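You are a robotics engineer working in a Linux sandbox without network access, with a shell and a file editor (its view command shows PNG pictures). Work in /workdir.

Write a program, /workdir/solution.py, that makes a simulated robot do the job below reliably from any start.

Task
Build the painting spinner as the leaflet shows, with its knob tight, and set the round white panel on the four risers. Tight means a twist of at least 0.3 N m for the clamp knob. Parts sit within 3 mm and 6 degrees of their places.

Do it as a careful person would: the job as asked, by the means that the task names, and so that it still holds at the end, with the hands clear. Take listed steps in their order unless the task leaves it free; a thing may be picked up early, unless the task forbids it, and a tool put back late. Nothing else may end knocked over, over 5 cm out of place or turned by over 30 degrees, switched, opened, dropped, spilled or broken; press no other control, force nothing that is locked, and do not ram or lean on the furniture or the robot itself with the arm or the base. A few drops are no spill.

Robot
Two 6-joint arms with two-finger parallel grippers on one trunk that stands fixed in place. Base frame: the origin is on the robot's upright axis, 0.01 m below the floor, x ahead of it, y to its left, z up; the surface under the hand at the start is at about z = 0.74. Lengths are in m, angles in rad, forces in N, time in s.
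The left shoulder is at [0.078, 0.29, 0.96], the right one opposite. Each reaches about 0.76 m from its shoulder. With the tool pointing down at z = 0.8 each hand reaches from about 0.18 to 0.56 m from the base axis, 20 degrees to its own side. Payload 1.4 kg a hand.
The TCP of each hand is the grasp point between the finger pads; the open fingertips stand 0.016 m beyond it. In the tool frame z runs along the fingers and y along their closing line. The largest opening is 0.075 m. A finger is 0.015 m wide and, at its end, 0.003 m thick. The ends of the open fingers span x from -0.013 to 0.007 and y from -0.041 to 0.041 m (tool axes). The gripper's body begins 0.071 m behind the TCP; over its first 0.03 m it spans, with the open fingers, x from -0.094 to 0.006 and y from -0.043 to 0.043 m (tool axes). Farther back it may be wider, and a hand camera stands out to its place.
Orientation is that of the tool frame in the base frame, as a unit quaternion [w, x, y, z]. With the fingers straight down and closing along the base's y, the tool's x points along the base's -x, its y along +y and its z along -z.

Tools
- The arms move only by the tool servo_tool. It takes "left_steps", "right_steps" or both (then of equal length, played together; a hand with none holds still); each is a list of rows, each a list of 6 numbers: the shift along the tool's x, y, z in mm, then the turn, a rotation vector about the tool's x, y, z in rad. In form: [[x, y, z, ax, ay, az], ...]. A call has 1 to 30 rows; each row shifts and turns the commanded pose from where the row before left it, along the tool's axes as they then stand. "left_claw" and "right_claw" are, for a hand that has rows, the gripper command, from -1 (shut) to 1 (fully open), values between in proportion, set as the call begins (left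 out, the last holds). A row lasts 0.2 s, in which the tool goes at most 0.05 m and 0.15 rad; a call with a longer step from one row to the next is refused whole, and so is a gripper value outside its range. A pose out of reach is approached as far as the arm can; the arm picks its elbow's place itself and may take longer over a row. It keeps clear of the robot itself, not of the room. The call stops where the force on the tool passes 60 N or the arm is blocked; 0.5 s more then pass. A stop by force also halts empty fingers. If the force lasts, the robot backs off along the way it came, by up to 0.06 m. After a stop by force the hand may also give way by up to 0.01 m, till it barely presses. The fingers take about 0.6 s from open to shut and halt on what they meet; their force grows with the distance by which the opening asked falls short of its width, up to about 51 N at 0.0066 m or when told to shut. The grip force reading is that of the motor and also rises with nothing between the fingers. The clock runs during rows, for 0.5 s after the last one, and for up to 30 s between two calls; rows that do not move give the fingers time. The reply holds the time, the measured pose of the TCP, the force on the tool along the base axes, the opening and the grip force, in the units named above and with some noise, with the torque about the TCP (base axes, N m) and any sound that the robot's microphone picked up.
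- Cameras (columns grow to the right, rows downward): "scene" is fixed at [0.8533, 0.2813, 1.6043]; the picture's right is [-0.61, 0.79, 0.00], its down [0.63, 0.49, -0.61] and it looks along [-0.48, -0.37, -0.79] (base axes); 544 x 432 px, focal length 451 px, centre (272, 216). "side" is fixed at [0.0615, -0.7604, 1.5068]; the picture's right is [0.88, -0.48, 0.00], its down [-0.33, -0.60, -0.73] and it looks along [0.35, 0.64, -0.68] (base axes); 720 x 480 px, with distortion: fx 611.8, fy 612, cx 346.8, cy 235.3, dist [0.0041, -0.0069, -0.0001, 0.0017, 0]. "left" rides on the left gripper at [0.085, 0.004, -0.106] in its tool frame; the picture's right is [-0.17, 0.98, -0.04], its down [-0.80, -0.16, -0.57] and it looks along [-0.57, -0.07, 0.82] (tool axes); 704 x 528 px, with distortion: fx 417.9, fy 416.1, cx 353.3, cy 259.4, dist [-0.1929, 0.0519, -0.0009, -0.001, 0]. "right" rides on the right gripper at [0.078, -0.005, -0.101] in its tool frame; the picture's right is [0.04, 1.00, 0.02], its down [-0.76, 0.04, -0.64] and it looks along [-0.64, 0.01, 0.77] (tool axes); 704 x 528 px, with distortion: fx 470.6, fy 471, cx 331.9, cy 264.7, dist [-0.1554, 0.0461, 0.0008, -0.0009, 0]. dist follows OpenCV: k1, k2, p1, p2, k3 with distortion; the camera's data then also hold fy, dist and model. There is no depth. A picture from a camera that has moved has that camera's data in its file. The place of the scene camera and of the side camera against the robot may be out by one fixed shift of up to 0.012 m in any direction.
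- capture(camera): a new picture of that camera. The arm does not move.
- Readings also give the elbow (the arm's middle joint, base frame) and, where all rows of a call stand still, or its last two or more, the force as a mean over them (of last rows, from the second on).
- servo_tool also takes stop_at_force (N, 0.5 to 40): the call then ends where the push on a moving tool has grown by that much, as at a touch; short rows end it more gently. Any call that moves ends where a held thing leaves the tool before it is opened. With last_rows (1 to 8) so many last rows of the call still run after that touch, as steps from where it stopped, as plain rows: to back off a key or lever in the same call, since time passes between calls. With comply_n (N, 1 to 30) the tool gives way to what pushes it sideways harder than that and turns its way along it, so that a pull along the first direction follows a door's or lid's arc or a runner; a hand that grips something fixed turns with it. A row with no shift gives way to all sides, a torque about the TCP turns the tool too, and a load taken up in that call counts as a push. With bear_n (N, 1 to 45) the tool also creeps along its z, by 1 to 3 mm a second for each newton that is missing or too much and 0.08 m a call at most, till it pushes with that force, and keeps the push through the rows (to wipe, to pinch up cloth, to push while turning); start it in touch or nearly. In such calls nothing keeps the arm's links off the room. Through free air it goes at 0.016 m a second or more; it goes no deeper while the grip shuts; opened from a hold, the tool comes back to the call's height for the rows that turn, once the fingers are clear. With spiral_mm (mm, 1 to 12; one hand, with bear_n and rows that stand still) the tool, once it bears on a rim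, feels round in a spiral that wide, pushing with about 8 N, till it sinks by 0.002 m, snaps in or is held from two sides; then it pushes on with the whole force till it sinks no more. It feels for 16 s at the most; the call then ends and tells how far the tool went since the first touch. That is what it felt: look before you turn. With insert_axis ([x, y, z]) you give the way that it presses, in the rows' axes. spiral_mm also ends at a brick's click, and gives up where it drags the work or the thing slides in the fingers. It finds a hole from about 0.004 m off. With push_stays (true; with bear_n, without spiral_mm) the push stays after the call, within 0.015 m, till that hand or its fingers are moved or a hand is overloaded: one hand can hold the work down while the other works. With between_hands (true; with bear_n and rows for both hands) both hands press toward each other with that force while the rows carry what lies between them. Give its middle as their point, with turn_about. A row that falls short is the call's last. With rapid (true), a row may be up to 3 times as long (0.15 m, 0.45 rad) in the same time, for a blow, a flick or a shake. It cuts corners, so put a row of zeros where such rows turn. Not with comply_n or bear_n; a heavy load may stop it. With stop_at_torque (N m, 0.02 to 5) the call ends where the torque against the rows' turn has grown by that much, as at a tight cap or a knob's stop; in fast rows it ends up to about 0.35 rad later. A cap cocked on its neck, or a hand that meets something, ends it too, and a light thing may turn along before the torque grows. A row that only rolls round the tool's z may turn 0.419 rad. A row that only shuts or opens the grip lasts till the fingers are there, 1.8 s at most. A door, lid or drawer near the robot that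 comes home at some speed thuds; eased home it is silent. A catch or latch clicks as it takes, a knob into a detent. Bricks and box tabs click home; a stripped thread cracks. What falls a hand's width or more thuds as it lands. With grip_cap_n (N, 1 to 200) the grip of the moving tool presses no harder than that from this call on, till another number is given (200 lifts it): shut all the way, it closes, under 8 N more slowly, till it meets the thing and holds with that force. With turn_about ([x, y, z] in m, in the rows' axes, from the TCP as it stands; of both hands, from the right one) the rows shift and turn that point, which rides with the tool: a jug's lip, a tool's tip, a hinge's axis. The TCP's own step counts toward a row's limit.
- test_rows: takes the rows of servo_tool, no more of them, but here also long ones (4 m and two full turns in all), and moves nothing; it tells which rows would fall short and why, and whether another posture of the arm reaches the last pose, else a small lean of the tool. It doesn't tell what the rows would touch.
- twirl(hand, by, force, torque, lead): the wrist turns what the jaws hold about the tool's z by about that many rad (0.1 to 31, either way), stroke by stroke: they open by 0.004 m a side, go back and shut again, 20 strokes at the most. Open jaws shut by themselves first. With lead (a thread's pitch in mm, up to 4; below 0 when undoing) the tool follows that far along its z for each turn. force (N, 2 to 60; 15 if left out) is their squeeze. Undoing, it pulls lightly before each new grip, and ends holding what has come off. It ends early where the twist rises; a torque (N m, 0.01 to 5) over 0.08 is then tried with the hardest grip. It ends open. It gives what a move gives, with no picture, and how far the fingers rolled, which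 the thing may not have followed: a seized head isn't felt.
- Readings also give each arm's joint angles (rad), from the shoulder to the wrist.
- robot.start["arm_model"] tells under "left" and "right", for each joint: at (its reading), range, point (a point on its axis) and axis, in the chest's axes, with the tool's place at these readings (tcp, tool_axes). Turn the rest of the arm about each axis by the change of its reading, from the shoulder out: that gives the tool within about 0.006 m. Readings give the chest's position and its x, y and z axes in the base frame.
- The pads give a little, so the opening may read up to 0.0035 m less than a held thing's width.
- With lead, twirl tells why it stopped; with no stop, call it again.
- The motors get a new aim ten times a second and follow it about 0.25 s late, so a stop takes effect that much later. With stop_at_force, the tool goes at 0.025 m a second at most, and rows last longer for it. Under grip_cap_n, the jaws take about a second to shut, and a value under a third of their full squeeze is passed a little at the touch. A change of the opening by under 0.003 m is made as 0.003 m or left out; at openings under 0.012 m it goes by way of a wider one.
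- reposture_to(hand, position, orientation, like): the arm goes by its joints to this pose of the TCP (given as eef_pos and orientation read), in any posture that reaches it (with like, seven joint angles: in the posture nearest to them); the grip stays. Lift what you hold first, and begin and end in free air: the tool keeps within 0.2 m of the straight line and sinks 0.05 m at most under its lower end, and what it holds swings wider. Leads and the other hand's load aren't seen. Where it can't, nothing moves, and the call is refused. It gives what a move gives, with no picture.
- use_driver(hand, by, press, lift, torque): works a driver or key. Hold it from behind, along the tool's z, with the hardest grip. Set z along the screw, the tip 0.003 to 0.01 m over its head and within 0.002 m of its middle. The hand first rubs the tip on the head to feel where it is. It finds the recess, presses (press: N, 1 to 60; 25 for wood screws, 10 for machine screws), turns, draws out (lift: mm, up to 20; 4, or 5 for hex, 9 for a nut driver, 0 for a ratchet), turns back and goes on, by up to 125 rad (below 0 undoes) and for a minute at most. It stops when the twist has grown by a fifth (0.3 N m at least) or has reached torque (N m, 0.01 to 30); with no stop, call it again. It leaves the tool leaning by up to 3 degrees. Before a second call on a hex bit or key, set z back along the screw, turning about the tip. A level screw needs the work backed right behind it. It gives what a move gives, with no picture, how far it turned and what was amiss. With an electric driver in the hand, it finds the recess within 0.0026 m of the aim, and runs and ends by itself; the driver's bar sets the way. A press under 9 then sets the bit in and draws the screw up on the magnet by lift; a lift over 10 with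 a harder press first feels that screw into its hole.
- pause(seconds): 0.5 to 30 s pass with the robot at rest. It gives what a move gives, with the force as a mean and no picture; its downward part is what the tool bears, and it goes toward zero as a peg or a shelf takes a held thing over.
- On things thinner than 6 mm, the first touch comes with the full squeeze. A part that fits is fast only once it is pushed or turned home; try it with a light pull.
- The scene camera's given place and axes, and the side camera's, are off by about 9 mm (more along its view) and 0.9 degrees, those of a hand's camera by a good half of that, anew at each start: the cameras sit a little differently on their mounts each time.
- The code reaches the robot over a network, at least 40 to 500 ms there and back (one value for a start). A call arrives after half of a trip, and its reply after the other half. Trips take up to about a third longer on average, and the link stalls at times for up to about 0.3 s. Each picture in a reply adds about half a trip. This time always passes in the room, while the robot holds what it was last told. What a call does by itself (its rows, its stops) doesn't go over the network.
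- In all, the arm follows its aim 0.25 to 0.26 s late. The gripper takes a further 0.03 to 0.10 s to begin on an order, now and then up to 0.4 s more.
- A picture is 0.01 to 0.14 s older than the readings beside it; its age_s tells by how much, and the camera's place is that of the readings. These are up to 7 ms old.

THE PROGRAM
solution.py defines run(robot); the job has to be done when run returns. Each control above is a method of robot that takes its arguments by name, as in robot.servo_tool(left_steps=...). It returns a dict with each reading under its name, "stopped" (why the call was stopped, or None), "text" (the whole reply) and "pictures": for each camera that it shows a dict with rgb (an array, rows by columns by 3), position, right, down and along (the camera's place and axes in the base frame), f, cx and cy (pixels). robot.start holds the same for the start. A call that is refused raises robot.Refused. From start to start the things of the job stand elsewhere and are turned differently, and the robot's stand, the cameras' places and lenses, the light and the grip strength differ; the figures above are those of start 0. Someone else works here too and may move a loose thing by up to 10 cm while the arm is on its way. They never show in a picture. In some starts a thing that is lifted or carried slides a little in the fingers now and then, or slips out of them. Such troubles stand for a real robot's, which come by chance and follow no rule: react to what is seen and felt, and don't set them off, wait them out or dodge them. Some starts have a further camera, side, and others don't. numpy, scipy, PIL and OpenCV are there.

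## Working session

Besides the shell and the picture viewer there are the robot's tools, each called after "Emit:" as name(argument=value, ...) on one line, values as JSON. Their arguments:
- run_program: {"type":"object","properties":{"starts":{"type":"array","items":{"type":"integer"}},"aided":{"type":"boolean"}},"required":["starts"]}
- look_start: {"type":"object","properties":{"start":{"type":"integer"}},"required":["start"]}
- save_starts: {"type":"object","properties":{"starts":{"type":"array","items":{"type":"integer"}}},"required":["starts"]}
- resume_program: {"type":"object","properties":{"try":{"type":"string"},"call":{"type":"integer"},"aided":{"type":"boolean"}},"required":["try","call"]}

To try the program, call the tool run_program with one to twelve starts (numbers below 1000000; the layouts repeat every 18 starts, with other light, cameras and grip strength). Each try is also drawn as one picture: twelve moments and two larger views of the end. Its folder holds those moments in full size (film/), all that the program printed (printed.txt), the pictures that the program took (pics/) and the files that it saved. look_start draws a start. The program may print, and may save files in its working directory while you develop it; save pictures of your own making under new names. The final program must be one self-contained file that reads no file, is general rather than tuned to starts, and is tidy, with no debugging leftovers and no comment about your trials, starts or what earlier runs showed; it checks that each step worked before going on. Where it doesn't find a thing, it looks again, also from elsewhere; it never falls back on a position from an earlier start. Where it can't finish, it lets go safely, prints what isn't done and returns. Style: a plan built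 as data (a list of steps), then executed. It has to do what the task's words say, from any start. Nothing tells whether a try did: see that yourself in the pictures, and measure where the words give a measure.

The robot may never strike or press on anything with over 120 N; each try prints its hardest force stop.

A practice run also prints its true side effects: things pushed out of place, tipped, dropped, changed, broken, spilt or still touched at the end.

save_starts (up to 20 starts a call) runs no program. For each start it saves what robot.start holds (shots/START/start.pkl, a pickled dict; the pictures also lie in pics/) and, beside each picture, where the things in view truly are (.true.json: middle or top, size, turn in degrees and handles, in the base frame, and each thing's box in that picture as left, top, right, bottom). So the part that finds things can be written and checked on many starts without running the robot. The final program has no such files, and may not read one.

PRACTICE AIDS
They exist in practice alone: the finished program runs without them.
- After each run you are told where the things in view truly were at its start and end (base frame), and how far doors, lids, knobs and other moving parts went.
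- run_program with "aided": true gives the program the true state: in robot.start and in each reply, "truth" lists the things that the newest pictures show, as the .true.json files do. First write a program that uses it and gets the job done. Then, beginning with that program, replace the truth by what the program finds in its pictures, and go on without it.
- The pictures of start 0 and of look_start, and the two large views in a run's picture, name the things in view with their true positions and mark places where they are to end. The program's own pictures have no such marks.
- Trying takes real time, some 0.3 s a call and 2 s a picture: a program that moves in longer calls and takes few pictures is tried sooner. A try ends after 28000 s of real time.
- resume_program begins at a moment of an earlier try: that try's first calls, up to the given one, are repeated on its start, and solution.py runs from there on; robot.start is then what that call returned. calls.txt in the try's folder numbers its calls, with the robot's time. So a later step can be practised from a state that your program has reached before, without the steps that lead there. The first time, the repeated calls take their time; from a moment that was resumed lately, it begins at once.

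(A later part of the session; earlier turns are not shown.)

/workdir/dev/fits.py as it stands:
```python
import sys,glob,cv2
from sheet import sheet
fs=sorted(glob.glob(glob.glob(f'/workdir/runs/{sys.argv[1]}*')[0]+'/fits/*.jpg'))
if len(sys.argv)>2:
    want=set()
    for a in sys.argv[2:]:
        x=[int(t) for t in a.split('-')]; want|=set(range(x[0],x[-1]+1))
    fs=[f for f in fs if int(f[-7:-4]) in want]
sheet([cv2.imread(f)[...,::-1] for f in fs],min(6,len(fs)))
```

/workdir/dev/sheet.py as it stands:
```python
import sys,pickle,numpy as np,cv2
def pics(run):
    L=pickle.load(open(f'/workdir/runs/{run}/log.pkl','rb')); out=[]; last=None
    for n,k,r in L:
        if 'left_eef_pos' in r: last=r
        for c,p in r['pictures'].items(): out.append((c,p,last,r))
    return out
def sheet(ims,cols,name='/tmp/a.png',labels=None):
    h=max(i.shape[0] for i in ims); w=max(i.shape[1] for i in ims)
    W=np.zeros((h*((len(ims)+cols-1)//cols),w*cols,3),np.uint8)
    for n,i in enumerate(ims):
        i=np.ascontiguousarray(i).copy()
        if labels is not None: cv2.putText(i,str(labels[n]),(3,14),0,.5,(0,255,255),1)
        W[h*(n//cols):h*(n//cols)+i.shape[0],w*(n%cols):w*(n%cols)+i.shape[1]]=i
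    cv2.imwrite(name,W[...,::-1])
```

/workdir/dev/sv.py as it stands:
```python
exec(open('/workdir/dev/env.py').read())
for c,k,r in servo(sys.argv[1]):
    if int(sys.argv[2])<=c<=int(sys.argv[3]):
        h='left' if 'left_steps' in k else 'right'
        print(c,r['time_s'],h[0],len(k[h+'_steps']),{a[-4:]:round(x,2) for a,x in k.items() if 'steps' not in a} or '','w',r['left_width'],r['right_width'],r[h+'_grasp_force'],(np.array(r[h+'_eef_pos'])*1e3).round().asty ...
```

```bash
cd /workdir && cat src/50_arm.py src/60_bench.py
```

```text
# ---------------------------------------------------------------- arms

def eased(count):
    """Shares of a way that starts and ends softly."""
    return (1 - np.cos(np.pi * np.arange(1, count + 1) / count))[:, None] / 2


def pointing(yaw, pitch):
    """The tool's turn with its fingers down, pitched forward and then yawed."""
    yaw, pitch = np.asarray(yaw)[..., None], np.asarray(pitch)[..., None]
    return pose(turn=yaw * Z) @ pose(turn=(np.pi - pitch) * Y)


def rows_between(poses):
    return untwist(inverse(poses[:-1]) @ poses[1:])


class Arm(Kinematics):
    """One arm with its gripper and camera. Its goals are true poses of the tool."""

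    def __init__(self, robot, side):
        super().__init__(robot.start, side)
        self.robot, self.side = robot, side
        self.note(robot.start)
        self.aim = self.read
        self.trim = np.zeros(6)  # what the last picture showed beyond the known errors
        self.load = self.grip = None  # the part in the fingers, and the tool's pose in its frame
        self.grip_is_bad = False
        self.lens = fit_fingers(self.picture(), self.opening, self.read)
        self.body, self.hands = body_shape(50).finished(), {}

    @property
    def at(self):
        return nudged(self.truly(self.read), self.trim)

    def reading(self, goal):
        return self.reading_for(nudged(goal, -self.trim))

    def hand(self, opening=None):
        opening = round(self.opening if opening is None else opening)
        if opening not in self.hands:
            self.hands[opening] = hand_shape(opening)
        return self.hands[opening]

    def bones(self, q):
        """Points along the links, from the elbow to the gripper's body."""
        tool, points, _ = self.chain(q)
        forearm = np.linspace(points[..., 2, :], points[..., 3, :], 6, axis=-2)
        return np.concatenate([forearm, points[..., 4:5, :], carry(tool, self.knuckle)], -2)

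    def picture(self):
        return View(self.robot.capture(camera=self.side)["pictures"][self.side])

    def note(self, reply):
        turn = Rotation.from_quat(np.roll(reply[f"{self.side}_orientation"], -1)).as_rotvec()
        self.read = pose(np.array(reply[f"{self.side}_eef_pos"]) * 1000, turn)
        self.opening = reply[f"{self.side}_width"] * 1000
        self.force, self.moment = (np.array(reply[f"{self.side}_{name}"]) for name in ("ft_force", "moment"))
        self.reply = reply  # dev

    def send(self, aims, **options):
        """Lead the motors through these readings."""
        rows = rows_between(np.concatenate([self.aim[None], aims])).tolist()
        for first in range(0, len(rows), 30):
            reply = self.robot.servo_tool(**{f"{self.side}_steps": rows[first:first + 30]}, **options)
            self.note(reply)
            if reply["stopped"] or any("out of reach" in name for name in reply):
                self.aim = self.read
                trace("HALT", reply["text"])  # dev
                raise Trouble(f"the {self.side} arm stopped short: {reply['stopped'] or 'out of reach'}")
        self.aim = aims[-1]

    def sweep(self, way, pace):
        """Follow a way, given as a function of its share, with at most this many mm a row."""
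        rows = rows_between(way(np.vstack([[0], eased(20)])))
        longest = max(norm(rows[:, :3], axis=1).max() / pace, norm(rows[:, 3:], axis=1).max() / .135)
        self.send(way(eased(max(2, int(20 * longest) + 1))))

    def allow_for_lag(self, shares=.7):
        """In free air, take what the arm falls short of its aim as something to make up for."""
        self.aim = nudged(self.aim, shares * gap(self.read, self.aim))

    def swing(self, goal):
        """Go to these joint angles."""
        start = self.joints(self.aim)
        self.sweep(lambda share: self.forward(start + share * (goal - start)), 42)

    def push(self, goal, pace=6):
        """Go straight toward a pose, where something may be in the way."""
        start, step = self.aim, gap(self.reading(goal), self.aim)
        self.sweep(lambda share: nudged(start, share * step), pace)

    def glide(self, goal, pace=15):
        """Go straight to a pose through free air."""
        self.push(goal, pace)
        if norm(place(goal) - place(self.at)) > 14:
            self.push(self.at)
            raise Trouble(f"the {self.side} hand met something")
        self.allow_for_lag()

    def settle(self, goal, tolerance=.7, upright=.6):
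        """Come closely to a pose; a miss in height counts less."""
        for _ in range(6):
            miss = gap(goal, self.at)
            if norm(miss[:3] * [1, 1, upright]) < tolerance and norm(miss[3:]) < (tolerance + .3) * DEG:
                break
            self.glide(goal)
            if norm(self.force) > 25:
                raise Trouble(f"the {self.side} hand met something")

    def circle(self, start, middle, angle, press=0):
        """Turn from a pose about an upright axis."""
        self.sweep(lambda share: self.reading(self.pressing(about(middle, share * angle * Z) @ start, press)), 20)

    def height_over(self, goal):
        return self.at[2, 3] - goal[2, 3]

    def descend(self, goal, height):
        """Come down to a height over a pose in short steps, so that the joints' friction stays the same."""
        for over in height + np.array([10, 6, 3, 0]):
            self.glide(raised(goal, over))
        for _ in range(2):
            if norm(gap(goal, self.at)[:2]) > .7:
                self.glide(raised(goal, height))

    def sink(self, goal, height, guided=-np.inf):
        """Lower the tool to a height over a pose, or till it bears on something; tells whether it got there.

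        Below the height from which the load is guided, the tool goes faster and gives way sideways.
        """
        aim, unloaded = self.height_over(goal) + self.aim[2, 3] - self.read[2, 3], min(self.force[2], 2)
        aside = np.zeros(3)
        while self.height_over(goal) > height:
            over = self.height_over(goal)
            lag, push = over - aim, self.force[2] - unloaded
            if lag > 8 or lag > 4 and push > 7:
                return False
            aim -= np.clip(over - height + 1, 2.5, 10 if over < guided - 8 and lag < 3 else 3.5)
            if over < guided:
                aside[:2] += .3 * self.force[:2] * ramp(norm(self.force[:2]), 1.5, 4)
            press = min(over - aim, max(push - 2, 0) * .8) if lag > 1.5 else 0
            self.push(self.pressing(pose(aside) @ raised(goal, aim + press), press))
            trace("  sink", aim, press, gap(self.at, goal)[:3], self.force)  # dev
        return True

    def wiggle(self, middle, radius, angle=0.):
        """Feel round in widening circles, turning to and fro about a point."""
        phases = np.linspace(0, 4 * np.pi, 17)[1:, None]
        shifts = radius * np.sqrt(phases / phases[-1]) * level(phases[:, 0])
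        aims = pose(shifts) @ about(middle, angle * np.sin(1.5 * phases) * Z) @ self.aim
        self.send(np.concatenate([aims, self.aim[None]]))

    def open(self, opening):
        """Set the fingers to an opening; 0 grips."""
        claw = float(np.clip(2 * opening / FULL_OPENING - 1, -1, 1))
        if opening == 0 or abs(min(opening, FULL_OPENING) - self.opening) > 2:
            self.send(np.array([self.aim] * 3), **{f"{self.side}_claw": claw})

    def holds(self, width=None):
        """Whether the shut fingers have something between them, of this width if one is given."""
        return self.opening > .7 and (width is None or -4.5 < self.opening - width < 2)

    @property
    def load_at(self):
        return self.at @ inverse(self.grip)


# ---------------------------------------------------------------- the bench

# First looks: a point on the board, the camera's distance, and the tool's yaw and pitch.
SURVEY = {
    "right": ((-20, 0, 380, 0, 0), (-20, -120, 330, 50, -10), (0, -280, 350, 0, 0), (-20, -60, 300, -50, 10),
              (0, 0, 300, 0, 20), (0, 40, 280, 40, -10), (0, 160, 320, -20, 0), (0, 0, 280, -20, -20)),
    "left": ((-20, 100, 400, 0, 0), (0, 60, 320, -40, 10), (0, 120, 320, 50, 10), (0, 0, 330, 0, 20),
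             (-110, 220, 300, 0, -10), (90, 250, 300, 0, -10), (90, 420, 300, -40, -10), (-110, 420, 300, -60, -10),
             (30, 480, 340, -80, -10), (-40, 470, 340, 0, -10)),
}


class Bench:
    """Where everything is, and how to move and look about among it."""

    TRUNK = trunk_shape()
    HAND_WOBBLE = leeway(.5, .15)  # what the arms' error model leaves unexplained
    BOARD_DOUBT = np.array([60, 60, 20, 1e-5, 1e-5, .2, .05])  # of its pose and the kit's scale

    def __init__(self, robot):
        self.robot = robot
        self.arms = [Arm(robot, side) for side in ("right", "left")]
        self.parts, self.sightings = [], []
        self.surveyed = False
        self.put_board(pose((480, -120, 750)), .96)

    def put_board(self, at, scale):
        """Note the board's pose. The foot may slide, so it is a landmark only in the survey."""
        self.board, self.scale = at, scale
        self.board_shape = self.landmarks = board_shape().finished(scale)
        self.room_shape = room_shape(scale, clutter=0 if self.surveyed else 110)
        if not self.surveyed:
            self.landmarks = board_shape().join(foot_shape(), np.eye(4)).finished(scale)

    def on_board(self, point):
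        return carry(self.board, self.scale * np.array([point], float))[0]

    def other(self, arm):
        return self.arms[arm is self.arms[0]]

    def things(self, without=()):
        """Shape and pose of the board and of the parts that lie about."""
        held = [arm.load for arm in self.arms]
        return [(self.board_shape, self.board)] + [
            (part.shape, part.at) for part in self.parts
            if not part.lost and part not in held and part not in without]

    def in_sight(self, without=()):
        """Shape and pose of all that may hide a thing from a camera, the hands apart."""
        return self.things(without) + [
            (arm.load.shape, arm.load_at) for arm in self.arms if arm.load and arm.load not in without]

    # ---- moving

    def room_for(self, shape, poses, without=()):
        things = self.things(without) + [(self.room_shape, self.board)]
        return np.min([shape.apart(poses, *thing) for thing in things], axis=0)

    def room_at(self, arm, tools, opening=None, without=()):
        """The gap round the hand and the wrist at these tool poses."""
        hand, read = arm.hand(opening), arm.reading(tools)
        wrist = carry(tools @ inverse(read), arm.bones(arm.joints(read))[:, -3:])
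        gaps = [shape.distance(carry(inverse(at), wrist)).min(1) - 42
                for shape, at in self.things() + [(self.room_shape, self.board)]]
        return np.min(gaps + [self.room_for(hand, tools, without), hand.apart(read, self.TRUNK, np.eye(4))], axis=0)

    def room_between(self, arm, q, shapes, other_at=None):
        """The gap to the other arm, for these joint angles and what the arm carries there."""
        other = self.other(arm)
        other_at = other.at if other_at is None else other_at
        own, theirs = arm.bones(q), other.bones(other.joints(other.reading(other_at)))
        gaps = [norm(own[:, :, None] - theirs, axis=3).min((1, 2)) - 105,
                other.hand().distance(carry(inverse(other_at), own)).min(1) - 55]
        for shape, poses in shapes:
            gaps.append(shape.apart(poses, other.hand(), other_at, 50.) - 10)
            gaps.append(shape.distance(carry(inverse(poses), theirs)).min(1) - 55)
            if other.load:
                gaps.append(shape.apart(poses, other.load.shape, other_at @ inverse(other.grip)))
        return np.min(gaps, axis=0)

    def room_along(self, arm, start, goal):
        """The gap round the arm and its load on the way between two postures."""
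        q = np.linspace(start, goal, 3 + int(np.abs((goal - start) * [30, 30, 25, 15, 15, 9]).max()))
        tools = nudged(arm.truly(arm.forward(q)), arm.trim)
        shapes = [(arm.hand(), tools)]
        if arm.load:
            shapes.append((arm.load.shape, tools @ inverse(arm.grip)))
        gaps = [self.room_at(arm, tools), self.room_between(arm, q, shapes)]
        return np.min(gaps + [self.room_for(*shape) for shape in shapes[1:]], axis=0)

    def retreats(self, arm, read):
        """A posture, and postures higher up and nearer the shoulder that lead away from it."""
        inward = -level(heading(place(read) - arm.root))
        shifts = np.array([up * Z + back * inward for up, back in ((50, 0), (60, 50), (120, 30), (150, 110))])
        q, higher = arm.joints(read), arm.joints(pose(shifts) @ read)
        tucked = np.r_[q[0], self.parked(arm)[1:5], q[5]]
        reared = q - np.outer((10 * DEG, 22 * DEG), arm.signs[1] * np.eye(6)[1])
        return [q, *higher[arm.slack(higher) > .03], *reared, tucked]

    def parked(self, arm):
        yaw = np.sign(arm.root[1]) * 10 * DEG
        return arm.joints(pose(arm.root + 250 * level(yaw) + 70 * Z) @ pointing(yaw, 10 * DEG))

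    def route(self, arm, read, margin):
        """The shortest clear chain of postures to a reading, or None."""
        starts, ends = self.retreats(arm, arm.aim), self.retreats(arm, read)
        chains = [np.array([starts[0], a, b, ends[0]]) for a, b in product(starts, ends)]
        known = {}

        def clear(a, b):
            key = (*a, *b)
            if key not in known:
                gaps = self.room_along(arm, a, b)
                rise = 4 * np.arange(len(gaps)) - 2
                needed = np.full(len(gaps), float(margin))
                if np.array_equal(a, starts[0]):
                    needed = np.minimum(needed, gaps[0] + rise)
                if np.array_equal(b, ends[0]):
                    needed = np.minimum(needed, gaps[-1] + rise[::-1])
                known[key] = (gaps >= needed).all()
            return known[key]

        for chain in sorted(chains, key=lambda c: np.sqrt(norm(np.diff(c, axis=0), axis=1)).sum()):
            chain = chain[np.r_[True, np.diff(chain, axis=0).any(1)]]
            if all(clear(a, b) for a, b in zip(chain, chain[1:])):
                return chain[1:]
        return None

    def travel(self, arm, goal):
        """Bring the tool to a pose, round whatever is in the way."""
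        if arm.slack(arm.joints(arm.reading(goal))) < 0:
            raise Trouble(f"the {arm.side} arm doesn't reach there")
        for margin in (22, 12, 5):
            chain = self.route(arm, arm.reading(goal), margin)
            if chain is not None:
                for q in chain:
                    arm.swing(q)
                return arm.allow_for_lag()
        raise Trouble(f"the {arm.side} arm has no clear way")

    def park(self, arm):
        goal = arm.truly(arm.forward(self.parked(arm)))
        if norm(place(goal) - place(arm.at)) > 20:
            self.travel(arm, goal)

    # ---- looking

    def face(self, arm, point, distance, yaw=0, pitch=0, drawback=lambda tool: 0):
        """Turn a camera to a point, as nearly as wished as there is reach and room; yaw and pitch are in degrees."""
        choices = grid(span(80, 20) * DEG, np.arange(-30, 41, 10) * DEG, distance * np.array([1, 1.2, 1.5, 2]))
        sight = unit(FINGER[2] + 8 * X - place(arm.lens))
        tools = (pose(point) @ pointing(heading(point - arm.root) + choices[:, 0], choices[:, 1])
                 @ pose(-place(arm.lens) - choices[:, 2:] * sight))
        costs = 3 * norm((choices - [yaw * DEG, pitch * DEG, distance]) * [1, 2, 1.5 / distance], axis=1)
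        q = arm.joints(arm.reading(tools))
        index, _ = cheapest(np.where(arm.slack(q) > .08, costs, np.inf), lambda i: (
            drawback(tools[i]) if self.room_along(arm, q[i], q[i]).min() >= 22 else np.inf), len(q))
        if not index:
            raise Trouble(f"the {arm.side} arm can't get a view")
        self.travel(arm, tools[index])

    def look_at(self, arm, point, *how):
        self.face(arm, point, *how)
        return self.look(arm)

    def look(self, arm, at_load=False):
        """Take a picture, and learn from the board in it where the hand truly is."""
        view = arm.picture()
        arm.trim = np.zeros(6)
        view.at = arm.at @ arm.lens
        for each in self.arms:
            view.mask(each.hand(), each.at)
            if each.load and not at_load:
                view.mask(each.load.shape, each.load_at)
        view.arm, view.read = arm, arm.read
        self.register(view)
        return view

    def fit_board(self, view, lever, others):
        """The board's pose in a picture, sought the more widely the less the arm is known and the worse it fits."""
        known = sum(sighting[0] is view.arm for sighting in self.sightings) >= 5
        freedom = lever @ leeway(3, .9) if known else lever @ leeway(12, 4) if self.sightings else leeway(22, [3, 3, 7])
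        fits = [fit([view], self.landmarks, self.board, freedom, (*wide, 4, 3, 2, 1.5), others) for wide in ((), (14, 10, 7))]
        if not known or max(found.score for found in fits) < .45:
            guess = spot_board(view, self.board, self.scale, freedom)
            fits.append(fit([view], self.landmarks, guess, freedom, (6, 4, 3, 2, 1.5), others, self.board if known else guess))
        return max(fits, key=lambda found: found.score - .02 * norm(np.linalg.solve(freedom, gap(found.at, self.board))))

    def register(self, view):
        """Fit the board to a picture, and let that correct the arm's errors."""
        arm, others = view.arm, self.things()[1:]
        tool = view.at @ inverse(arm.lens)
        if arm.load:
            others.append((arm.load.shape, tool @ inverse(arm.grip)))
        lever = np.eye(6)
        lever[:3, 3:] = np.cross(np.eye(3), place(self.board) - place(tool)).T
        found = self.fit_board(view, lever, others)
        trim = np.zeros(6)
        if found.score > .4 and found.count > 30:
            certainty, wobble = found.certainty / 4, lever @ self.HAND_WOBBLE
            weight = np.linalg.solve(np.eye(6) + certainty @ wobble @ wobble.T, certainty)
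            seen = untwist(inverse(view.at) @ found.at) / np.r_[[self.scale] * 3, 1, 1, 1]
            self.sightings.append((arm, view.read, seen, np.linalg.cholesky(weight + 1e-6 * np.eye(6))))
            self.calibrate()
            shown = arm.truly(view.read) @ arm.lens @ pose(seen[:3] * self.scale, seen[3:])
            trim = self.HAND_WOBBLE @ wobble.T @ weight @ gap(self.board, shown)
        arm.trim = trim
        view.at = nudged(arm.truly(view.read), trim) @ arm.lens
        trace_view(self, view, found, gap(view.at @ inverse(arm.lens), tool))  # dev

    def calibrate(self):
        """Find the arms' errors, the board's pose and the kit's scale that explain all sightings."""
        count = len(Arm.ERROR_SIZE)
        sizes = np.r_[Arm.ERROR_SIZE, Arm.ERROR_SIZE, self.BOARD_DOUBT * (1e-4 if self.surveyed else 1)]
        values = np.r_[self.arms[0].errors, self.arms[1].errors, np.zeros(7)] / sizes
        for rounds in range(3):
            trials = (values + np.vstack([0 * values, 1e-3 * np.eye(len(values))]))[:, None] * sizes
            boards, scales, misses = nudged(self.board, trials[..., -7:-1]), self.scale + trials[..., -1:], []
            for index, arm in enumerate(self.arms):
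                own = [sighting[1:] for sighting in self.sightings if sighting[0] is arm]
                if own:
                    read, seen, root = map(np.array, zip(*own))
                    shown = (arm.truly(read, trials[..., index * count:(index + 1) * count])
                             @ arm.lens @ pose(seen[:, :3] * scales, seen[:, 3:]))
                    misses.append(np.einsum("tni,nij->tnj", gap(boards, shown), root))
            misses = np.concatenate(misses, 1)
            if rounds:
                misses /= np.sqrt(1 + dot(misses[0], misses[0]) / 25)[:, None]
            misses = misses.reshape(len(trials), -1)
            slopes = (misses[1:] - misses[0]) / 1e-3
            values = values - np.linalg.solve(slopes @ slopes.T + np.eye(len(values)), slopes @ misses[0] + values)
        self.arms[0].errors, self.arms[1].errors, change = np.split(values * sizes, [count, 2 * count])
        self.put_board(nudged(self.board, change[:6]), self.scale + change[6])

    def find_board(self):
        """Place the board roughly by its blue foot, in the first pictures or in further ones."""
        views = [View(picture) for picture in self.robot.start["pictures"].values()]
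        for arm in self.arms:
            self.park(arm)
        for inward in (15, 35, 55, 0):
            spot, merit = spot_foot(views, place(self.board)[2])
            if merit > 1.4:
                return self.put_board(pose(spot), self.scale)
            for arm in self.arms:
                q = self.parked(arm)
                arm.swing(q - np.sign(arm.root[1]) * inward * DEG * np.eye(6)[0])
                views.append(arm.picture())
                arm.swing(q)
        raise Trouble("the spinner's foot is not to be seen")

    def look_round(self):
        """Pictures of the whole table from many sides."""
        views = []
        for arm in self.arms:
            self.park(self.other(arm))
            for x, y, *how in SURVEY[arm.side]:
                views.append(self.look_at(arm, self.on_board((x, y, 0)), *how))
        return views

    def nearer_arm(self, point):
        return min(self.arms, key=lambda arm: norm(point - arm.root) + 1000 * (arm.load is not None))

    def look_from_sides(self, point, distance, pitch=0):
        """Pictures of a point from three sides."""
        arm = self.nearer_arm(point)
        self.park(self.other(arm))
        arm.open(FULL_OPENING)
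        return [self.look_at(arm, point, distance, yaw, pitch) for yaw in (-40, 0, 40)]

    def survey(self):
        """Look over the table, and calibrate the arms by that."""
        self.find_board()
        views = self.look_round()
        for view in views:
            self.sightings = [sighting for sighting in self.sightings if sighting[1] is not view.read]
            view.at = view.arm.truly(view.read) @ view.arm.lens
            self.register(view)
        for arm in self.arms:
            arm.trim = np.zeros(6)
            if sum(sighting[0] is arm for sighting in self.sightings) < 5:
                raise Trouble(f"the {arm.side} camera doesn't make out the board")
        self.surveyed = True
        self.put_board(self.board, self.scale)
        return views
```

```bash
cd /workdir && for s in 8 16 12 3; do echo == $s; grep -a "  turn" runs/025_start$s/trace.txt | tail -3 | cut -c1-90; grep -a TROUBLE runs/025_start$s/trace.txt | cut -c1-260; done; cat dev/tr
```

```text
== 8
459 t843   turn 1540.00 0.14 0.00 [-0.38 -0.04 -0.49 -0.16  0.48 -1.99] [ 0.2 -0.2  1.8] k
460 t844   turn 1565.00 0.51 0.00 [ 0.07 -0.48 -0.87  0.21 -0.04 -3.23] [-0.7 -2.1 -0.1] k
461 t846   turn 1569.00 0.56 0.00 [ 0.22  0.17 -0.89  0.15 -0.37 -3.6 ] [-1.6 -2.5  0.1] k
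== 16
510 t910   turn 1845.04 0.51 0.00 [ 0.98  0.15 -1.67 -0.46 -0.21 -4.22] [0.4 0.6 3.1] kn(5
511 t911   turn 1849.04 0.52 0.00 [ 4.98  3.46 -2.51 -0.11 -1.19 -4.37] [ 3.6 -0.9  4.3] k
512 t912   turn 1853.04 0.56 0.00 [ 4.98  3.07 -2.34 -0.03 -1.17 -4.8 ] [ 0.5 -2.1  1.3] k
271 t460 TROUBLE lay the other arm across it, notch down the spinner arm doesn't sit in its place ['fit_part', 'check_seated']
== 12
731 t1228   turn 1522.70 0.54 0.01 [-0.39 -2.07 -0.39 -0.31 -0.43 -3.05] [-2.9 -2.6  0.4] 
732 t1229   turn 1526.70 0.54 0.01 [-0.16 -1.88  0.   -0.28 -0.24 -3.24] [-2.2 -2.3 -0.1] 
733 t1230   turn 1530.00 0.64 0.01 [-0.48 -2.04 -0.61 -0.27 -0.29 -3.3 ] [2.  1.2 2. ] kn(
136 t231 TROUBLE put the ball bearing on the collar the right arm stopped short: stopped in row 10 (right hand): the held thing left the tool; the commanded pose is now the measured one ['fit_part', 'insert', 'hover', 'travel', 'swing', 'sweep', 'send']
432 t689 TROUBLE lay the other arm across it, notch down the spinner arm doesn't sit in its place ['fit_part', 'check_seated']
== 3
440 t883   turn 2045.00 0.40 0.00 [-1.03  0.37  1.08 -0.44 -0.03 -2.63] [-1.9  1.6 -0.2] k
441 t884   turn 2051.60 0.49 0.00 [-1.76 -0.04  1.06 -0.14  0.26 -3.17] [-1.2  0.3 -0.9] k
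442 t886   turn 2055.60 0.56 0.00 [-4.27  0.62  1.13  0.05  0.45 -3.17] [-0.5 -0.3  0.5] k
501 t1016 TROUBLE set riser 2 in its arm's middle hole the left arm has no clear way ['fit_part', 'insert', 'hover', 'watch', 'face', 'travel']
611 t1256 TROUBLE lay the panel on the risers the right arm stopped short: out of reach ['lay_panel', 'take_panel', 'push', 'sweep', 'send']
#!/bin/bash
# tr RUN FROM TO [exclude]
awk -v a=${2:-0} -v b=${3:-99999} '$1>=a && $1<=b' /workdir/runs/$1/trace.txt | grep -v " view \|  spot${4:+\|$4}" | sed 's/  */ /g; s/\[ /[/g; s/ \]/]/g; s/-0\. /0 /g; s/\b0\.\([0-9]\)/.\1/g; s/ t[0-9]* / /' | cut -c1-${W:-170}
```

```bash
cd /workdir && W=230 dev/tr 025_start16 235 330 "tie\| foot \| turn \| rotor \|gripped\|spot"; ls runs/025_start16; cat runs/025_start16/printed.txt | tail -20 | cut -c1-300
```

```text
235 fit#37 confirm spinner arm sc .70 n330 [498.1 -31.9 745.5] tilt 179.8 [-.23 .45 -.04] [.7]
242 fit#38 held spinner arm sc .59 n145 [498.6 -29.7 765.5] tilt 179.5 [-1.87 -.95 -.21 .77 .07 1.37]
247 fit#39 held spinner arm sc .57 n472 [506.8 -225.8 874.5] tilt 179.5 [-.52 .56 .63 .24 .26 -.72]
252 hover [-.62 0 18.8] 16.08 ar(508 -230 856 y-130 t180) fo(508 -229 778 y-94 t0)
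253 sink 15.68 0 [-.51 .07 14.4] [1.2 -.5 -.5]
254 sink 12.18 0 [-.01 -.15 12.03] [-.3 .2 -.2]
255 sink 8.68 0 [-.39 -1.06 9.93] [.3 -.3 .2]
256 sink 5.18 0 [-.29 -.58 5.63] [.2 .1 3.2]
257 sink .04 0 [-.78 -.79 4.54] [-.8 0. 8.7]
257 blocked [-.78 -.79 4.54] ar(507 -229 843 y-130 t180) fo(508 -229 778 y-94 t0)
263 fit#40 seated spinner arm sc .47 n667 [507.7 -226.1 845.3] tilt 176.7 [.19 -.73 5.39 2.28 2.31 -.35] ['ar(508 -229 842 y-131 t171)']
271 fit#41 seated spinner arm sc .57 n1033 [507.8 -225. 844.1] tilt 174.7 [.46 .15 4.17 3.9 3.56 -.4] ['ar(508 -229 842 y-131 t171)']
271 TROUBLE lay the other arm across it, notch down the spinner arm doesn't sit in its place ['fit_part', 'check_seated']
271 CHECKPOINT trouble wall 676 cpu 107
278 take spinner arm right 1.42 lean 10.14 8.00
281 fit#42 confirm spinner arm sc .61 n348 [508.2 -222.8 844.1] tilt 174.7 [.35 2.23 .04] [.61]
288 fit#43 held spinner arm sc .62 n154 [509. -224.4 868.5] tilt 174.0 [.27 .59 -1.89 -.69 -.47 -.22]
293 fit#44 held spinner arm sc .59 n459 [507.2 -225.2 879.8] tilt 179.5 [1. -.18 -.62 -.3 .32 .12]
298 hover [-.22 -.6 19.25] 16.08 ar(508 -229 857 y-131 t179) fo(508 -229 778 y-94 t0)
299 sink 16.00 0 [.47 1.19 17.06] [-.4 -.7 .3]
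300 sink 12.50 0 [-.11 .18 13.75] [-.3 -.7 1.7]
301 sink 9.00 0 [-.3 .27 12.16] [-2.4 -.4 6.6]
302 sink 5.50 3.44 [-1.08 1.16 11.15] [-.9 -1.8 11.4]
302 blocked [-1.08 1.16 11.15] ar(508 -228 850 y-131 t180) fo(508 -229 778 y-94 t0)
306 fit#45 held spinner arm sc .58 n462 [509.7 -224.6 874.7] tilt 179.4 [-.19 .03 -1.13 .67 -.89 -.15]
312 hover [-.3 -.38 18.24] 16.08 ar(507 -227 855 y-130 t180) fo(508 -229 778 y-94 t0)
313 sink 15.29 0 [.31 -.4 15.73] [-2.3 -.3 -.3]
314 sink 11.79 0 [.33 -.71 13.24] [-.3 -.8 1.8]
315 sink 8.29 0 [.13 -.82 11.75] [1. -.2 6.3]
316 sink 4.79 3.68 [-.46 .07 10.83] [-2.6 -2. 8.3]
316 blocked [-.46 .07 10.83] ar(508 -228 850 y-130 t180) fo(508 -229 778 y-94 t0)
320 fit#46 held spinner arm sc .58 n469 [505.4 -224.4 874.2] tilt 179.6 [-.02 -.13 -.25 .18 -.21 .11]
324 hover [.62 -.15 20.2] 16.08 ar(511 -228 859 y-130 t179) fo(508 -229 778 y-94 t0)
325 sink 16.66 0 [-.37 -.57 17.8] [-.8 .7 .2]
326 sink 13.16 0 [.14 -.39 14.31] [.1 -.3 0.]
327 sink 9.66 0 [-.94 -1.4 11.71] [.2 -.4 .5]
328 sink 6.16 .00 [-1.03 -.73 6.9] [-1.6 1.3 -.8]
329 sink -.24 0 [-1.24 -.34 4.81] [-1.8 -.7 8.3]
329 blocked [-1.24 -.34 4.81] ar(509 -229 843 y-131 t179) fo(508 -229 778 y-94 t0)
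calls.txt
film
film.png
fits
pics
printed.txt
servo.pkl
solution.py
states
trace.txt
views
Could not yet lay the other arm across it, notch down: the spinner arm doesn't sit in its place
The spinner is built.
```

```bash
cd /workdir && W=230 dev/tr 025_start16 330 345 "tie\|gripped\|spot"; W=230 dev/tr 025_start16 200 234 "tie\|gripped\|spot\| foot \| rotor "; cd dev; python fits.py 025_start16 40-41
```

```text
334 foot .69 348 [-.09 .03 .83]
334 rotor .54 1579 [.48 0 .85 -.03 -.11 -.49] hu(508 -229 824 y49 t0)
334 fit#47 seated spinner arm sc .58 n655 [507.7 -225.3 839.7] tilt 179.8 [.35 -.29 -.18 -.12 -.13 -.11] ['ar(509 -229 837 y-131 t180)']
334 CHECKPOINT lay the other arm across it, notch down wall 863 cpu 121
334 take washer right 2.34 lean 24.00 24.00
339 fit#48 confirm washer sc .38 n99 [487.4 41.7 754.2] tilt .0 [.54 -1.4 -.01] [.38]
345 fit#49 held washer sc .56 n64 [487.4 42.3 772.7] tilt 1.4 [-.87 .34 .71 .11 1.04 -.05]
201 fit#33 passed spinner arm sc .70 n261 [310.9 -21.4 912.5] tilt 49.0 [1.1 4.94 .18 .3 -.57 .25]
208 fit#34 held spinner arm sc .54 n162 [310.9 -22.1 913.1] tilt 49.4 [.06 .12 -1.01 0 .16 .21]
208 take spinner arm right .23 lean 50.84 24.06
214 fit#35 held spinner arm sc .57 n500 [502.7 -223.9 882.4] tilt .8 [.4 -.2 -.29 .36 .05 -.04]
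220 hover [-.71 .42 26.21] 22.70 ar(508 -230 863 y140 t1) fo(508 -229 778 y-94 t0)
221 sink 22.85 0 [.12 -.5 23.85] [-1.1 -.7 .1]
222 sink 19.35 0 [.83 -.32 21.25] [-.4 -.9 .6]
223 sink 15.85 .00 [.05 -1.44 17.94] [.3 -.4 0.]
224 sink 12.35 .00 [.06 -1.07 13.84] [-.3 -.5 -.2]
225 sink 8.85 0 [-.02 -1.7 10.35] [-.7 -1.1 -.1]
226 sink -1.00 .00 [.32 -1.07 .54] [-.6 -.1 -.3]
230 fit#36 seated spinner arm sc .58 n633 [507. -225.7 839.9] tilt .2 [.07 -.1 .03 -.18 .08 -0.] ['ar(508 -230 837 y140 t0)']
230 CHECKPOINT lay an arm in the hub, notch up wall 560 cpu 98
230 take spinner arm right .64 lean 8.17 8.00
```

View /tmp/a.png

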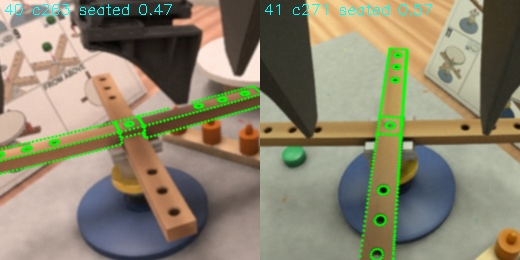

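```bash
cd /workdir && W=200 dev/tr 025_start12 400 480 "tie\| foot \| turn \| rotor \|gripped\|spot"; cd dev; python sv.py 025_start16 256 262 | cut -c1-220
```

```text
401 fit#54 held spinner arm sc .39 n155 [566.4 104. 783.9] tilt 179.7 [-.79 .57 -.21 -.3 -.06 -.64]
408 fit#55 held spinner arm sc .54 n465 [574.7 -99.6 896.1] tilt 179.7 [-.82 -.53 1.11 .02 -.01 .41]
412 hover [-.18 .05 18.34] 15.99 ar(570 -87 873 y110 t180) fo(570 -89 796 y-95 t0)
413 sink 15.32 0 [0. -.79 14.54] [1.9 -.7 -.4]
414 sink 11.82 0 [1.2 -.56 13.46] [-.3 .7 -.3]
415 sink 8.32 .00 [.97 -.96 10.73] [.3 -.5 -.3]
416 sink 4.82 .00 [.8 -.84 7.8] [0. 1. .1]
417 sink 1.32 .00 [.77 -1.76 4.52] [-2.4 1.2 -.2]
418 sink -2.18 .00 [.31 -3.12 3.55] [.7 1.4 4.9]
419 sink -5.23 2.40 [.32 -3.08 2.59] [-5.1 3.9 3.4]
420 sink -7.73 1.20 [-.15 -3.19 1.63] [-.2 3.8 8.7]
425 fit#56 seated spinner arm sc .47 n545 [574.6 -100.5 862.7] tilt 176.1 [.28 -.27 5.31 -1.74 3.46 .23] ['ar(571 -90 860 y109 t171)']
432 fit#57 seated spinner arm sc .50 n917 [575.2 -100.5 862.3] tilt 175.5 [.8 -.06 4.89 -2.17 3.89 -.57] ['ar(571 -90 860 y109 t171)']
432 TROUBLE lay the other arm across it, notch down the spinner arm doesn't sit in its place ['fit_part', 'check_seated']
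432 CHECKPOINT trouble wall 931 cpu 136
440 fetch spinner arm plan_detour 6.88
440 take spinner arm left 6.88 lean 48.94 48.00
444 fit#58 confirm spinner arm sc .37 n164 [575.1 -104.6 862.3] tilt 175.5 [-.09 -4.09 0.] [.37]
452 fit#59 held spinner arm sc .58 n131 [570.5 -92.6 877.] tilt 173.1 [9.98 -.02 -6.17 .6 3.88 -.77]
457 fit#60 held spinner arm sc .43 n402 [575.7 -106.1 901.8] tilt 176.4 [-10.18 -.67 3.44 -.2 -3.58 .7]
462 hover [-.2 -.17 20.13] 15.99 ar(570 -90 873 y110 t176) fo(570 -89 796 y-95 t0)
463 sink 16.59 0 [.65 -.91 17.93] [-.3 -.4 .4]
464 sink 13.09 0 [.94 -.91 15.07] [-2.7 3. 2.]
465 sink 9.59 .16 [.8 -1.85 14.29] [-1.6 2.5 3.4]
466 sink 6.09 1.28 [1.3 -2.15 13.23] [-1.2 5.2 6.8]
467 sink 2.59 4.00 [1.58 -2.02 12.14] [-1.8 4.3 7.9]
467 blocked [1.58 -2.02 12.14] ar(573 -91 870 y109 t176) fo(571 -89 796 y-95 t0)
471 fit#61 held spinner arm sc .47 n416 [573.9 -100.9 890.6] tilt 179.2 [-.67 -.1 -.23 -.14 -.42 -.02]
475 hover [.07 -.59 20.89] 15.99 ar(571 -90 875 y110 t177) fo(571 -89 796 y-95 t0)
476 sink 17.11 0 [-.24 -.33 16.8] [.5 .1 0.]
477 sink 13.61 0 [.08 .01 13.9] [.4 -.2 .1]
478 sink 10.11 0 [-.48 .06 8.16] [-1.5 .3 -1.1]
479 sink 6.61 0 [.37 -.49 6.87] [-1.6 2.4 1.8]
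480 sink .24 0 [.5 -1.04 5.67] [-3.1 4.6 5.4]
256 433.7 r 2  w 0.075 0.0217 60.0 [ 477 -268  853] [0.2, 0.1, 3.2]
257 434.8 r 2  w 0.075 0.0217 59.6 [ 476 -268  852] [-0.8, 0.0, 8.7]
258 438.8 r 17  w 0.075 0.0217 60.3 [ 477 -267  851] [-0.2, -0.2, 9.6]
259 439.8 r 2  w 0.075 0.0217 60.0 [ 477 -267  852] [-0.4, -0.8, 1.0]
260 441.3 r 3 {'claw': 0.14} w 0.075 0.0428 0.1 [ 477 -268  852] [-0.3, -0.6, 0.0]
261 442.7 r 4  w 0.075 0.0428 0.2 [ 478 -269  884] [-1.2, -0.7, -1.2]
```

```bash
cd /workdir && sed -n '/^def arm_shape/,/^def /p;/^def hub_shape/,/^def /p' src/*.py; grep -n "ARM_HOLES\|HUB\b" src/30_shapes.py src/45_parts.py; cat src/45_parts.py
```

```text
def hub_shape():
    shape = Shape().cone(18, 0, 18, 33).circle(18, 0).box((-26, -26, 33), (26, 26, HUB_PLATE))
    square = np.array([X + Y, Y - X, -X - Y, X - Y])
    for post in 19.35 * square:
        low, high, cap = (post + half * square + z * Z for half, z in ((6.65, HUB_PLATE), (6.65, 44.5), (4.65, 47.3)))
        shape.solid(np.vstack([low, high, cap]))
        for i in range(4):
            shape.line(low[i], high[i]).line(high[i], high[i - 1]).line(cap[i], cap[i - 1])
            if norm((low[i] + low[i - 1])[:2] / 2) < norm(post):
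                shape.line(low[i], low[i - 1])
    shape.spacing = 1.5
    return shape.cone(3.8, HUB_PLATE, 3.8, HUB_HEIGHT).circle(3, HUB_HEIGHT)


def arm_shape():
def arm_shape():
    """An arm with its notch up."""
    shape = Shape(4).box((12.5, -12, 0), (150, 12, ARM_HEIGHT)).box((-150, -12, 0), (-12.5, 12, ARM_HEIGHT))
    shape.box((-13, -12, 0), (13, 12, ARM_HEIGHT / 2)).circle(4.3, 0).circle(4.3, ARM_HEIGHT / 2)
    for x, sign, z in product(ARM_HOLES, (-1, 1), (0, ARM_HEIGHT)):
        shape.circle(4.3, z, sign * x)
    return shape


def knob_shape():
src/30_shapes.py:122:ARM_HOLES, ARM_HEIGHT = (78, 106, 134), 14
src/30_shapes.py:181:    for x, sign, z in product(ARM_HOLES, (-1, 1), (0, ARM_HEIGHT)):
src/45_parts.py:24:HUB = Kind("hub", hub_shape, lambda r, g, b, edges: 2 * edges - np.abs(r - b) / 2, (28,), sides=4)
src/45_parts.py:26:WASHER = Kind("washer", lambda: ring_shape(15, 3, 4.5), HUB.colour, (-2.5, -.5), reversible=True)
src/45_parts.py:60:        return np.array({HUB: (0, 76), ARM: (0, 180), RISER: (90,)}.get(self.kind, (0, 90, 180))) * DEG
src/45_parts.py:76:        faces = (0, 90, 180, 270) if self.kind is ARM else (0,) if self.kind in (HUB, RISER) else (0, 180)
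src/45_parts.py:97:        elif self.kind is HUB:


# ---------------------------------------------------------------- parts

FLIP = pose(turn=np.pi * X)


@dataclass(eq=False)
class Kind:
    """What a part is like, at the kit's full size."""
    name: str
    shape: object  # makes its Shape
    colour: object  # how like it a spot is, from its red, green and blue against the board, and its edges
    tips: tuple = ()  # heights of the fingertips over its underside when it is held
    sides: int = 24  # in how many turns about its axis it looks the same
    reversible: bool = False  # whether both faces are alike


FOOT = Kind("foot", foot_shape, lambda r, g, b, edges: b - r)
COLLAR = Kind("spacer collar", lambda: ring_shape(14, 16, 7), lambda r, g, b, edges: -r, (3.5,), reversible=True)
BEARING = Kind("ball bearing", lambda: ring_shape(19, 12, 7, 9.7, 15.8),
               lambda r, g, b, edges: r - g - np.abs(g - b) / 2 + edges, (2.5,), reversible=True)
SHIELD = Kind("drip shield", lambda: ring_shape(28, 10, 6.5), lambda r, g, b, edges: 2 * g - b - r, (2,), reversible=True)
HUB = Kind("hub", hub_shape, lambda r, g, b, edges: 2 * edges - np.abs(r - b) / 2, (28,), sides=4)
ARM = Kind("spinner arm", arm_shape, lambda r, g, b, edges: edges, (2.5,), sides=2)
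WASHER = Kind("washer", lambda: ring_shape(15, 3, 4.5), HUB.colour, (-2.5, -.5), reversible=True)
KNOB = Kind("clamp knob", knob_shape, lambda r, g, b, edges: g - np.maximum(r, b), (2.5,))
RISER = Kind("riser", riser_shape, lambda r, g, b, edges: r - g, (18,))
PANEL = Kind("panel", lambda: ring_shape(100, 12), lambda r, g, b, edges: b, reversible=True)


def rolls(axis, degrees):
    """Poses that turn about an axis."""
    return pose(turn=np.multiply.outer(np.array(degrees) * DEG, axis))


class Part:
    """One part of the kit. Its frame is in its middle, z along its axis."""

    def __init__(self, kind, scale):
        self.kind, self.scale = kind, scale
        shape = kind.shape()
        self.height = np.vstack(shape.solids)[:, 2].max() * scale
        self.shape = shape.finished(scale, self.height / scale / 2)
        self.at = None  # where it was seen last
        self.lost = True  # whether it has to be looked for
        self.fitted = False  # whether it sits in its place on the spinner

    def width(self, grip):
        """The width between the fingers, which lie along one of the part's axes or on its round side."""
        sizes = np.ptp(self.shape.corners, axis=0)
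        return sizes[np.abs(grip[:3, 1]).argmax()]

    def resting(self, at, height):
        """These poses, raised or lowered till the part stands at a height."""
        return raised(at, height - carry(at, self.shape.corners)[..., 2].min(-1))

    def lies(self):
        """The tilts at which it may rest on a level surface."""
        return np.array({HUB: (0, 76), ARM: (0, 180), RISER: (90,)}.get(self.kind, (0, 90, 180))) * DEG

    def steady_lean(self):
        """How far it may lean when it is let go, and still settle as meant."""
        return .5 * np.arctan2(2 * self.shape.corners[:, 1].max(), self.height)

    def settled(self, at, height):
        """The pose in which it comes to rest on a level surface."""
        turns = self.lies() - tilt(at)
        return self.resting(about(place(at), unit(np.cross(Z, at[:3, 2])) * turns[np.abs(turns).argmin()]) @ at, height)

    def grips(self, shallow=False):
        """Poses of the tool in this part's frame, those in a row alike but for a turn; and each row's drawback.

        Shallow grips take the part by its upper rim, with the fingers' lowest corners.
        """
        faces = (0, 90, 180, 270) if self.kind is ARM else (0,) if self.kind in (HUB, RISER) else (0, 180)
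        offsets = (-70, -48, 48, 70) if self.kind is ARM else (0,)
        face, pitch, offset, tips = grid(faces, span(88, 8), offsets, self.kind.tips).T
        tools = pose(offset[:, None] * X) @ pointing(0 * pitch, pitch * DEG) @ pose(-PAD)
        if shallow:
            tools = pose(np.outer(pitch.clip(-16, 0) / 5, X)) @ tools
        tools = raised(tools, tips * self.scale + 4.5 * shallow - carry(tools, FINGER[1:3])[..., 2].min(1))
        tools = inverse(self.resting(rolls(X, face), 0)) @ tools
        turns = rolls(Z, np.arange(self.kind.sides) * 360 / self.kind.sides)
        return turns @ tools[:, None], (pitch / 40) ** 2 + np.abs(offset) / 100 + tips - tips[0] + 3 * shallow

    def turns(self, at):
        """The poses in which this part looks as in the given one."""
        poses = at @ rolls(Z, np.arange(self.kind.sides) * 360 / self.kind.sides)
        return np.concatenate([poses, poses @ FLIP]) if self.kind.reversible else poses

    def attitudes(self, yaw):
        """The ways in which it may lie: flat, and leaning or on its side. A long part lies at about this yaw."""
        if self.kind is ARM:
            turned = rolls(Z, yaw + span(4, 1))[:, None]
            flat, other = turned @ rolls(X, (0, 90, 180, 270)), turned[::2, None] @ rolls(Y, (-5, 5))[:, None] @ rolls(X, (0, 180))
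        elif self.kind is HUB:
            flat, other = rolls(Z, range(0, 90, 6)), rolls(Z, range(0, 360, 8))[:, None] @ rolls(X, (76, 90, 140))
        else:
            leans = (12,) if self.kind in (FOOT, PANEL) else (25, 45, 90) if self.kind.reversible else (45, 90, 135)
            flat = rolls(X, (0, 180) if self.kind is KNOB else (0,))
            other = rolls(Z, range(0, 360, 15))[:, None] @ rolls(X, leans)
        return flat.reshape(-1, 4, 4), other.reshape(-1, 4, 4)
```

```bash
cd /workdir && W=260 dev/tr 025_start3 596 660 "tie\| foot \| turn \| rotor \|gripped\|spot"; cd dev; python sv.py 025_start3 606 616 | cut -c1-220; sed -n '/^def cheapest/,/^$/p' ../src/*.py; cat ../src/20_kin.py
```

```text
603 fit#63 confirm panel sc .83 n588 [401.5 -346.7 806.7] tilt .2 [.29 .13 .05] [.83]
603 take panel 3.07 15.00 ro(402 -345 805 y72 t0)
606 fit#64 confirm panel sc .67 n97 [408.2 -341.5 806.7] tilt .3 [6.69 5.18 0.] [.65]
611 ODD [('right hand out of reach, approached as far as the arm can', 'row 18 (row 18: joint 4 at its end (1 is at the shoulder); short by .004 m and .017 rad)')]
611 TROUBLE lay the panel on the risers the right arm stopped short: out of reach ['lay_panel', 'take_panel', 'push', 'sweep', 'send']
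611 CHECKPOINT trouble wall 2188 cpu 176
626 fit#65 panel panel sc .71 n327 [400.8 -40.6 919.4] tilt 11.8 [-1.92 -1.09 -2.36 .47 -.56 0.] ['ro(400 -38 919 y113 t12)' 'hu(398 -36 835 y161 t0)']
630 hover ro(398 -33 917 y113 t10) hu(398 -36 835 y161 t0)
631 sink 13.30 0 [-.28 -.16 14.57] [-.3 0. -1.8]
632 sink 9.80 0 [-.5 .21 10.67] [-1.5 1.1 -.8]
633 sink 6.30 0 [-.4 .58 6.58] [-1.1 .1 -1.2]
634 sink 2.80 0 [-.21 .65 3.29] [-1.4 1. -.8]
635 sink -.70 0 [.44 .45 1.2] [-1.2 1.6 .1]
636 sink -3.20 .00 [-.35 .55 .52] [-.1 -.4 -.5]
637 sink -5.70 .00 [-.32 .55 -1.48] [-.4 .5 .2]
637 down ro(397 -32 899 y112 t10) hu(398 -35 836 y161 t2)
639 low ro(397 -34 886 y112 t1) hu(398 -36 836 y161 t1)
643 fit#66 seated panel sc .66 n280 [398.4 -36.6 886.8] tilt .3 [-.39 .35 -.38 -.11 -.23 0.] ['pa(397 -35 886 y112 t0)']
643 CHECKPOINT lay the panel on the risers wall 2316 cpu 190
607 1247.0 r 3 {'claw': 0.01} w 0.0746 0.0384 0.1 [ 332 -457  801] [-1.0, 0.5, -0.4]
608 1248.2 r 2  w 0.0746 0.0384 0.0 [ 336 -452  801] [-0.9, 0.7, -0.7]
609 1250.1 r 5  w 0.0746 0.0384 0.1 [ 356 -416  800] [-0.5, -0.3, 0.1]
610 1251.7 r 3 {'claw': -1.0} w 0.0746 0.0118 49.6 [ 360 -413  818] [-1.0, 1.9, 5.5]
611 1256.1 r 21  w 0.0746 0.0112 50.2 [ 359 -413  864] [1.0, -1.0, -2.8]
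612 1260.6 r 18  w 0.0746 0.0112 50.7 [ 311 -346  998] [0.9, -0.7, -1.0]
613 1265.3 l 19  w 0.0746 0.0112 0.1 [390  87 986] [0.5, -0.3, 0.5]
615 1268.4 l 8  w 0.0746 0.0112 0.0 [316  53 983] [0.5, -0.5, -0.1]
def cheapest(costs, extra, limit=40):
    """Index and total of the cheapest entry, where each has an extra cost that is dear to work out."""
    best, least = None, np.inf
    for flat in np.argsort(costs, axis=None)[:limit]:
        index = np.unravel_index(flat, costs.shape)
        if costs[index] >= least - .2:
            break
        total = costs[index] + extra(*index)
        if total < least:
            best, least = index, total
    return best, least


# ---------------------------------------------------------------- kinematics

class Kinematics:
    """An arm's geometry, and the errors by which its hand is not where the motors say."""

    # Expected size of the errors: joint zeros, joint sag, place of the arm, place of the hand.
    ERROR_SIZE = np.r_[np.array([1, 1.5, 1.5, 3, 2.5, 2]) * DEG,
                       np.array([.001, .1, .15, .6, .6, .3]) * DEG,
                       [8] * 3, [.4 * DEG] * 3, [1] * 3, [.4 * DEG] * 3]
    LINK_WEIGHTS = np.array([0, 14, 10, 8, 0, 10])
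    STIFFNESS = np.array([8, 8, 8, 1, 1, 1])  # of the joints, against each other

    def __init__(self, start, side):
        model = start["arm_model"][side]
        chest = pose(np.array(start["chest position"]) * 1000)
        chest[:3, :3] = np.array(start["chest axes"]).T
        real = np.ptp(model["range"], axis=1) > 0
        self.zero = np.array(model["at"])[real]
        self.limits = np.array(model["range"])[real]
        self.points = carry(chest, np.array(model["point"])[real] * 1000)
        self.axes = unit(np.array(model["axis"])[real] @ chest[:3, :3].T)
        tool = pose(np.array(model["tcp"]) * 1000)
        tool[:3, :3] = np.array(model["tool_axes"]).T
        self.tool = twist(untwist(chest @ tool))
        self.root, shoulder, elbow, wrist = self.points[:4]
        knuckle = self.points[5] + self.axes[5] * dot(self.points[4] - self.points[5], self.axes[5])
        self.knuckle = carry(inverse(self.tool), knuckle[None])
        self.shoulder = norm((shoulder - self.root)[:2]), shoulder[2]
        self.lengths = norm(elbow - shoulder), norm(wrist - elbow), norm(knuckle - wrist)
        across = np.cross(Z, level(heading(knuckle - self.root)))
        along = self.tool[:3, 2]
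        self.signs = np.sign(dot(self.axes, np.array(
            [Z, across, across, across, np.cross(along, across), along])))
        self.zero_angles = self.angles(self.tool)
        self.errors = np.zeros(len(self.ERROR_SIZE))

    def angles(self, at):
        """Heading, shoulder, elbow, wrist pitch, sideways lean and roll for a tool pose."""
        upper, fore, stub = self.lengths
        knuckle = carry(at, self.knuckle)[..., 0, :]
        along = at[..., :3, 2]
        azimuth = heading(knuckle - self.root)
        out = level(azimuth)
        across = np.cross(Z, out)
        pitch = np.pi - np.arctan2(dot(along, out), -along[..., 2])
        far = dot(knuckle - self.root, out) - self.shoulder[0] - stub * np.sin(pitch)
        high = knuckle[..., 2] - self.shoulder[1] - stub * np.cos(pitch)
        cosine = (far ** 2 + high ** 2 - upper ** 2 - fore ** 2) / (2 * upper * fore)
        elbow = np.arccos(np.clip(cosine, -1, 1))
        shoulder = np.arctan2(far, high) - np.arctan2(fore * np.sin(elbow), upper + fore * np.cos(elbow))
        hinge = unit(np.cross(along, across))
        roll = np.arctan2(dot(at[..., :3, 1], hinge), -dot(at[..., :3, 0], hinge))
        lean = np.arcsin(np.clip(dot(along, across), -1, 1))
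        return np.stack([azimuth, shoulder, elbow, pitch - shoulder - elbow, lean, roll], -1)

    def joints(self, at):
        return self.zero + self.signs * (self.angles(at) - self.zero_angles)

    def slack(self, q):
        """How far the joints are from their ends and the elbow from being straight."""
        bend = self.signs[2] * (q[..., 2] - self.zero[2]) + self.zero_angles[2]
        ends = np.minimum(q - self.limits[:, 0], self.limits[:, 1] - q).min(-1)
        return np.minimum(ends, (bend - .2) / 2)

    def chain(self, q):
        """Tool pose, and each joint's point and axis."""
        total, points, axes = np.broadcast_to(np.eye(4), q.shape[:-1] + (4, 4)), [], []
        turns = about(self.points, self.axes * (q - self.zero)[..., None])
        for i in range(6):
            points.append(carry(total, self.points[i:i + 1])[..., 0, :])
            axes.append(total[..., :3, :3] @ self.axes[i])
            total = total @ turns[..., i, :, :]
        return total @ self.tool, np.stack(points, -2), np.stack(axes, -2)

    def forward(self, q):
        return self.chain(q)[0]

    def pressing(self, at, depth):
        """The pose, lower by some depth, to aim at so that the soft arm pushes straight down at the given one."""
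        tool, points, axes = self.chain(self.joints(at))
        slopes = np.concatenate([np.cross(axes, place(tool)[..., None, :] - points), axes], -1)
        give = (slopes * (slopes[..., 2] / self.STIFFNESS)[..., None]).sum(-2)
        return nudged(at, -depth * give / give[..., 2:3])

    def truly(self, read, errors=None):
        """Where the hand is when the motors read this pose."""
        errors = self.errors if errors is None else errors
        q = self.joints(read)
        tool, points, axes = self.chain(q)
        ends = np.concatenate([points[..., 1:, :], place(tool)[..., None, :]], -2)
        levers = ((points + ends) / 2)[..., None, :, :] - points[..., :, None, :]
        loads = np.triu(np.ones((6, 6))) * self.LINK_WEIGHTS / 1000
        torques = dot(np.cross((levers * loads[..., None]).sum(-2), -Z), axes)
        bent = self.forward(q + errors[..., :6] + errors[..., 6:12] * torques)
        return (pose(self.root) @ twist(errors[..., 12:18]) @ pose(-self.root)
                @ bent @ inverse(tool) @ read @ twist(errors[..., 18:]))

    def reading_for(self, true):
        """What the motors have to read for the hand to be at this pose."""
        read = true
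        for _ in range(3):
            read = read @ inverse(self.truly(read)) @ true
        return read
```

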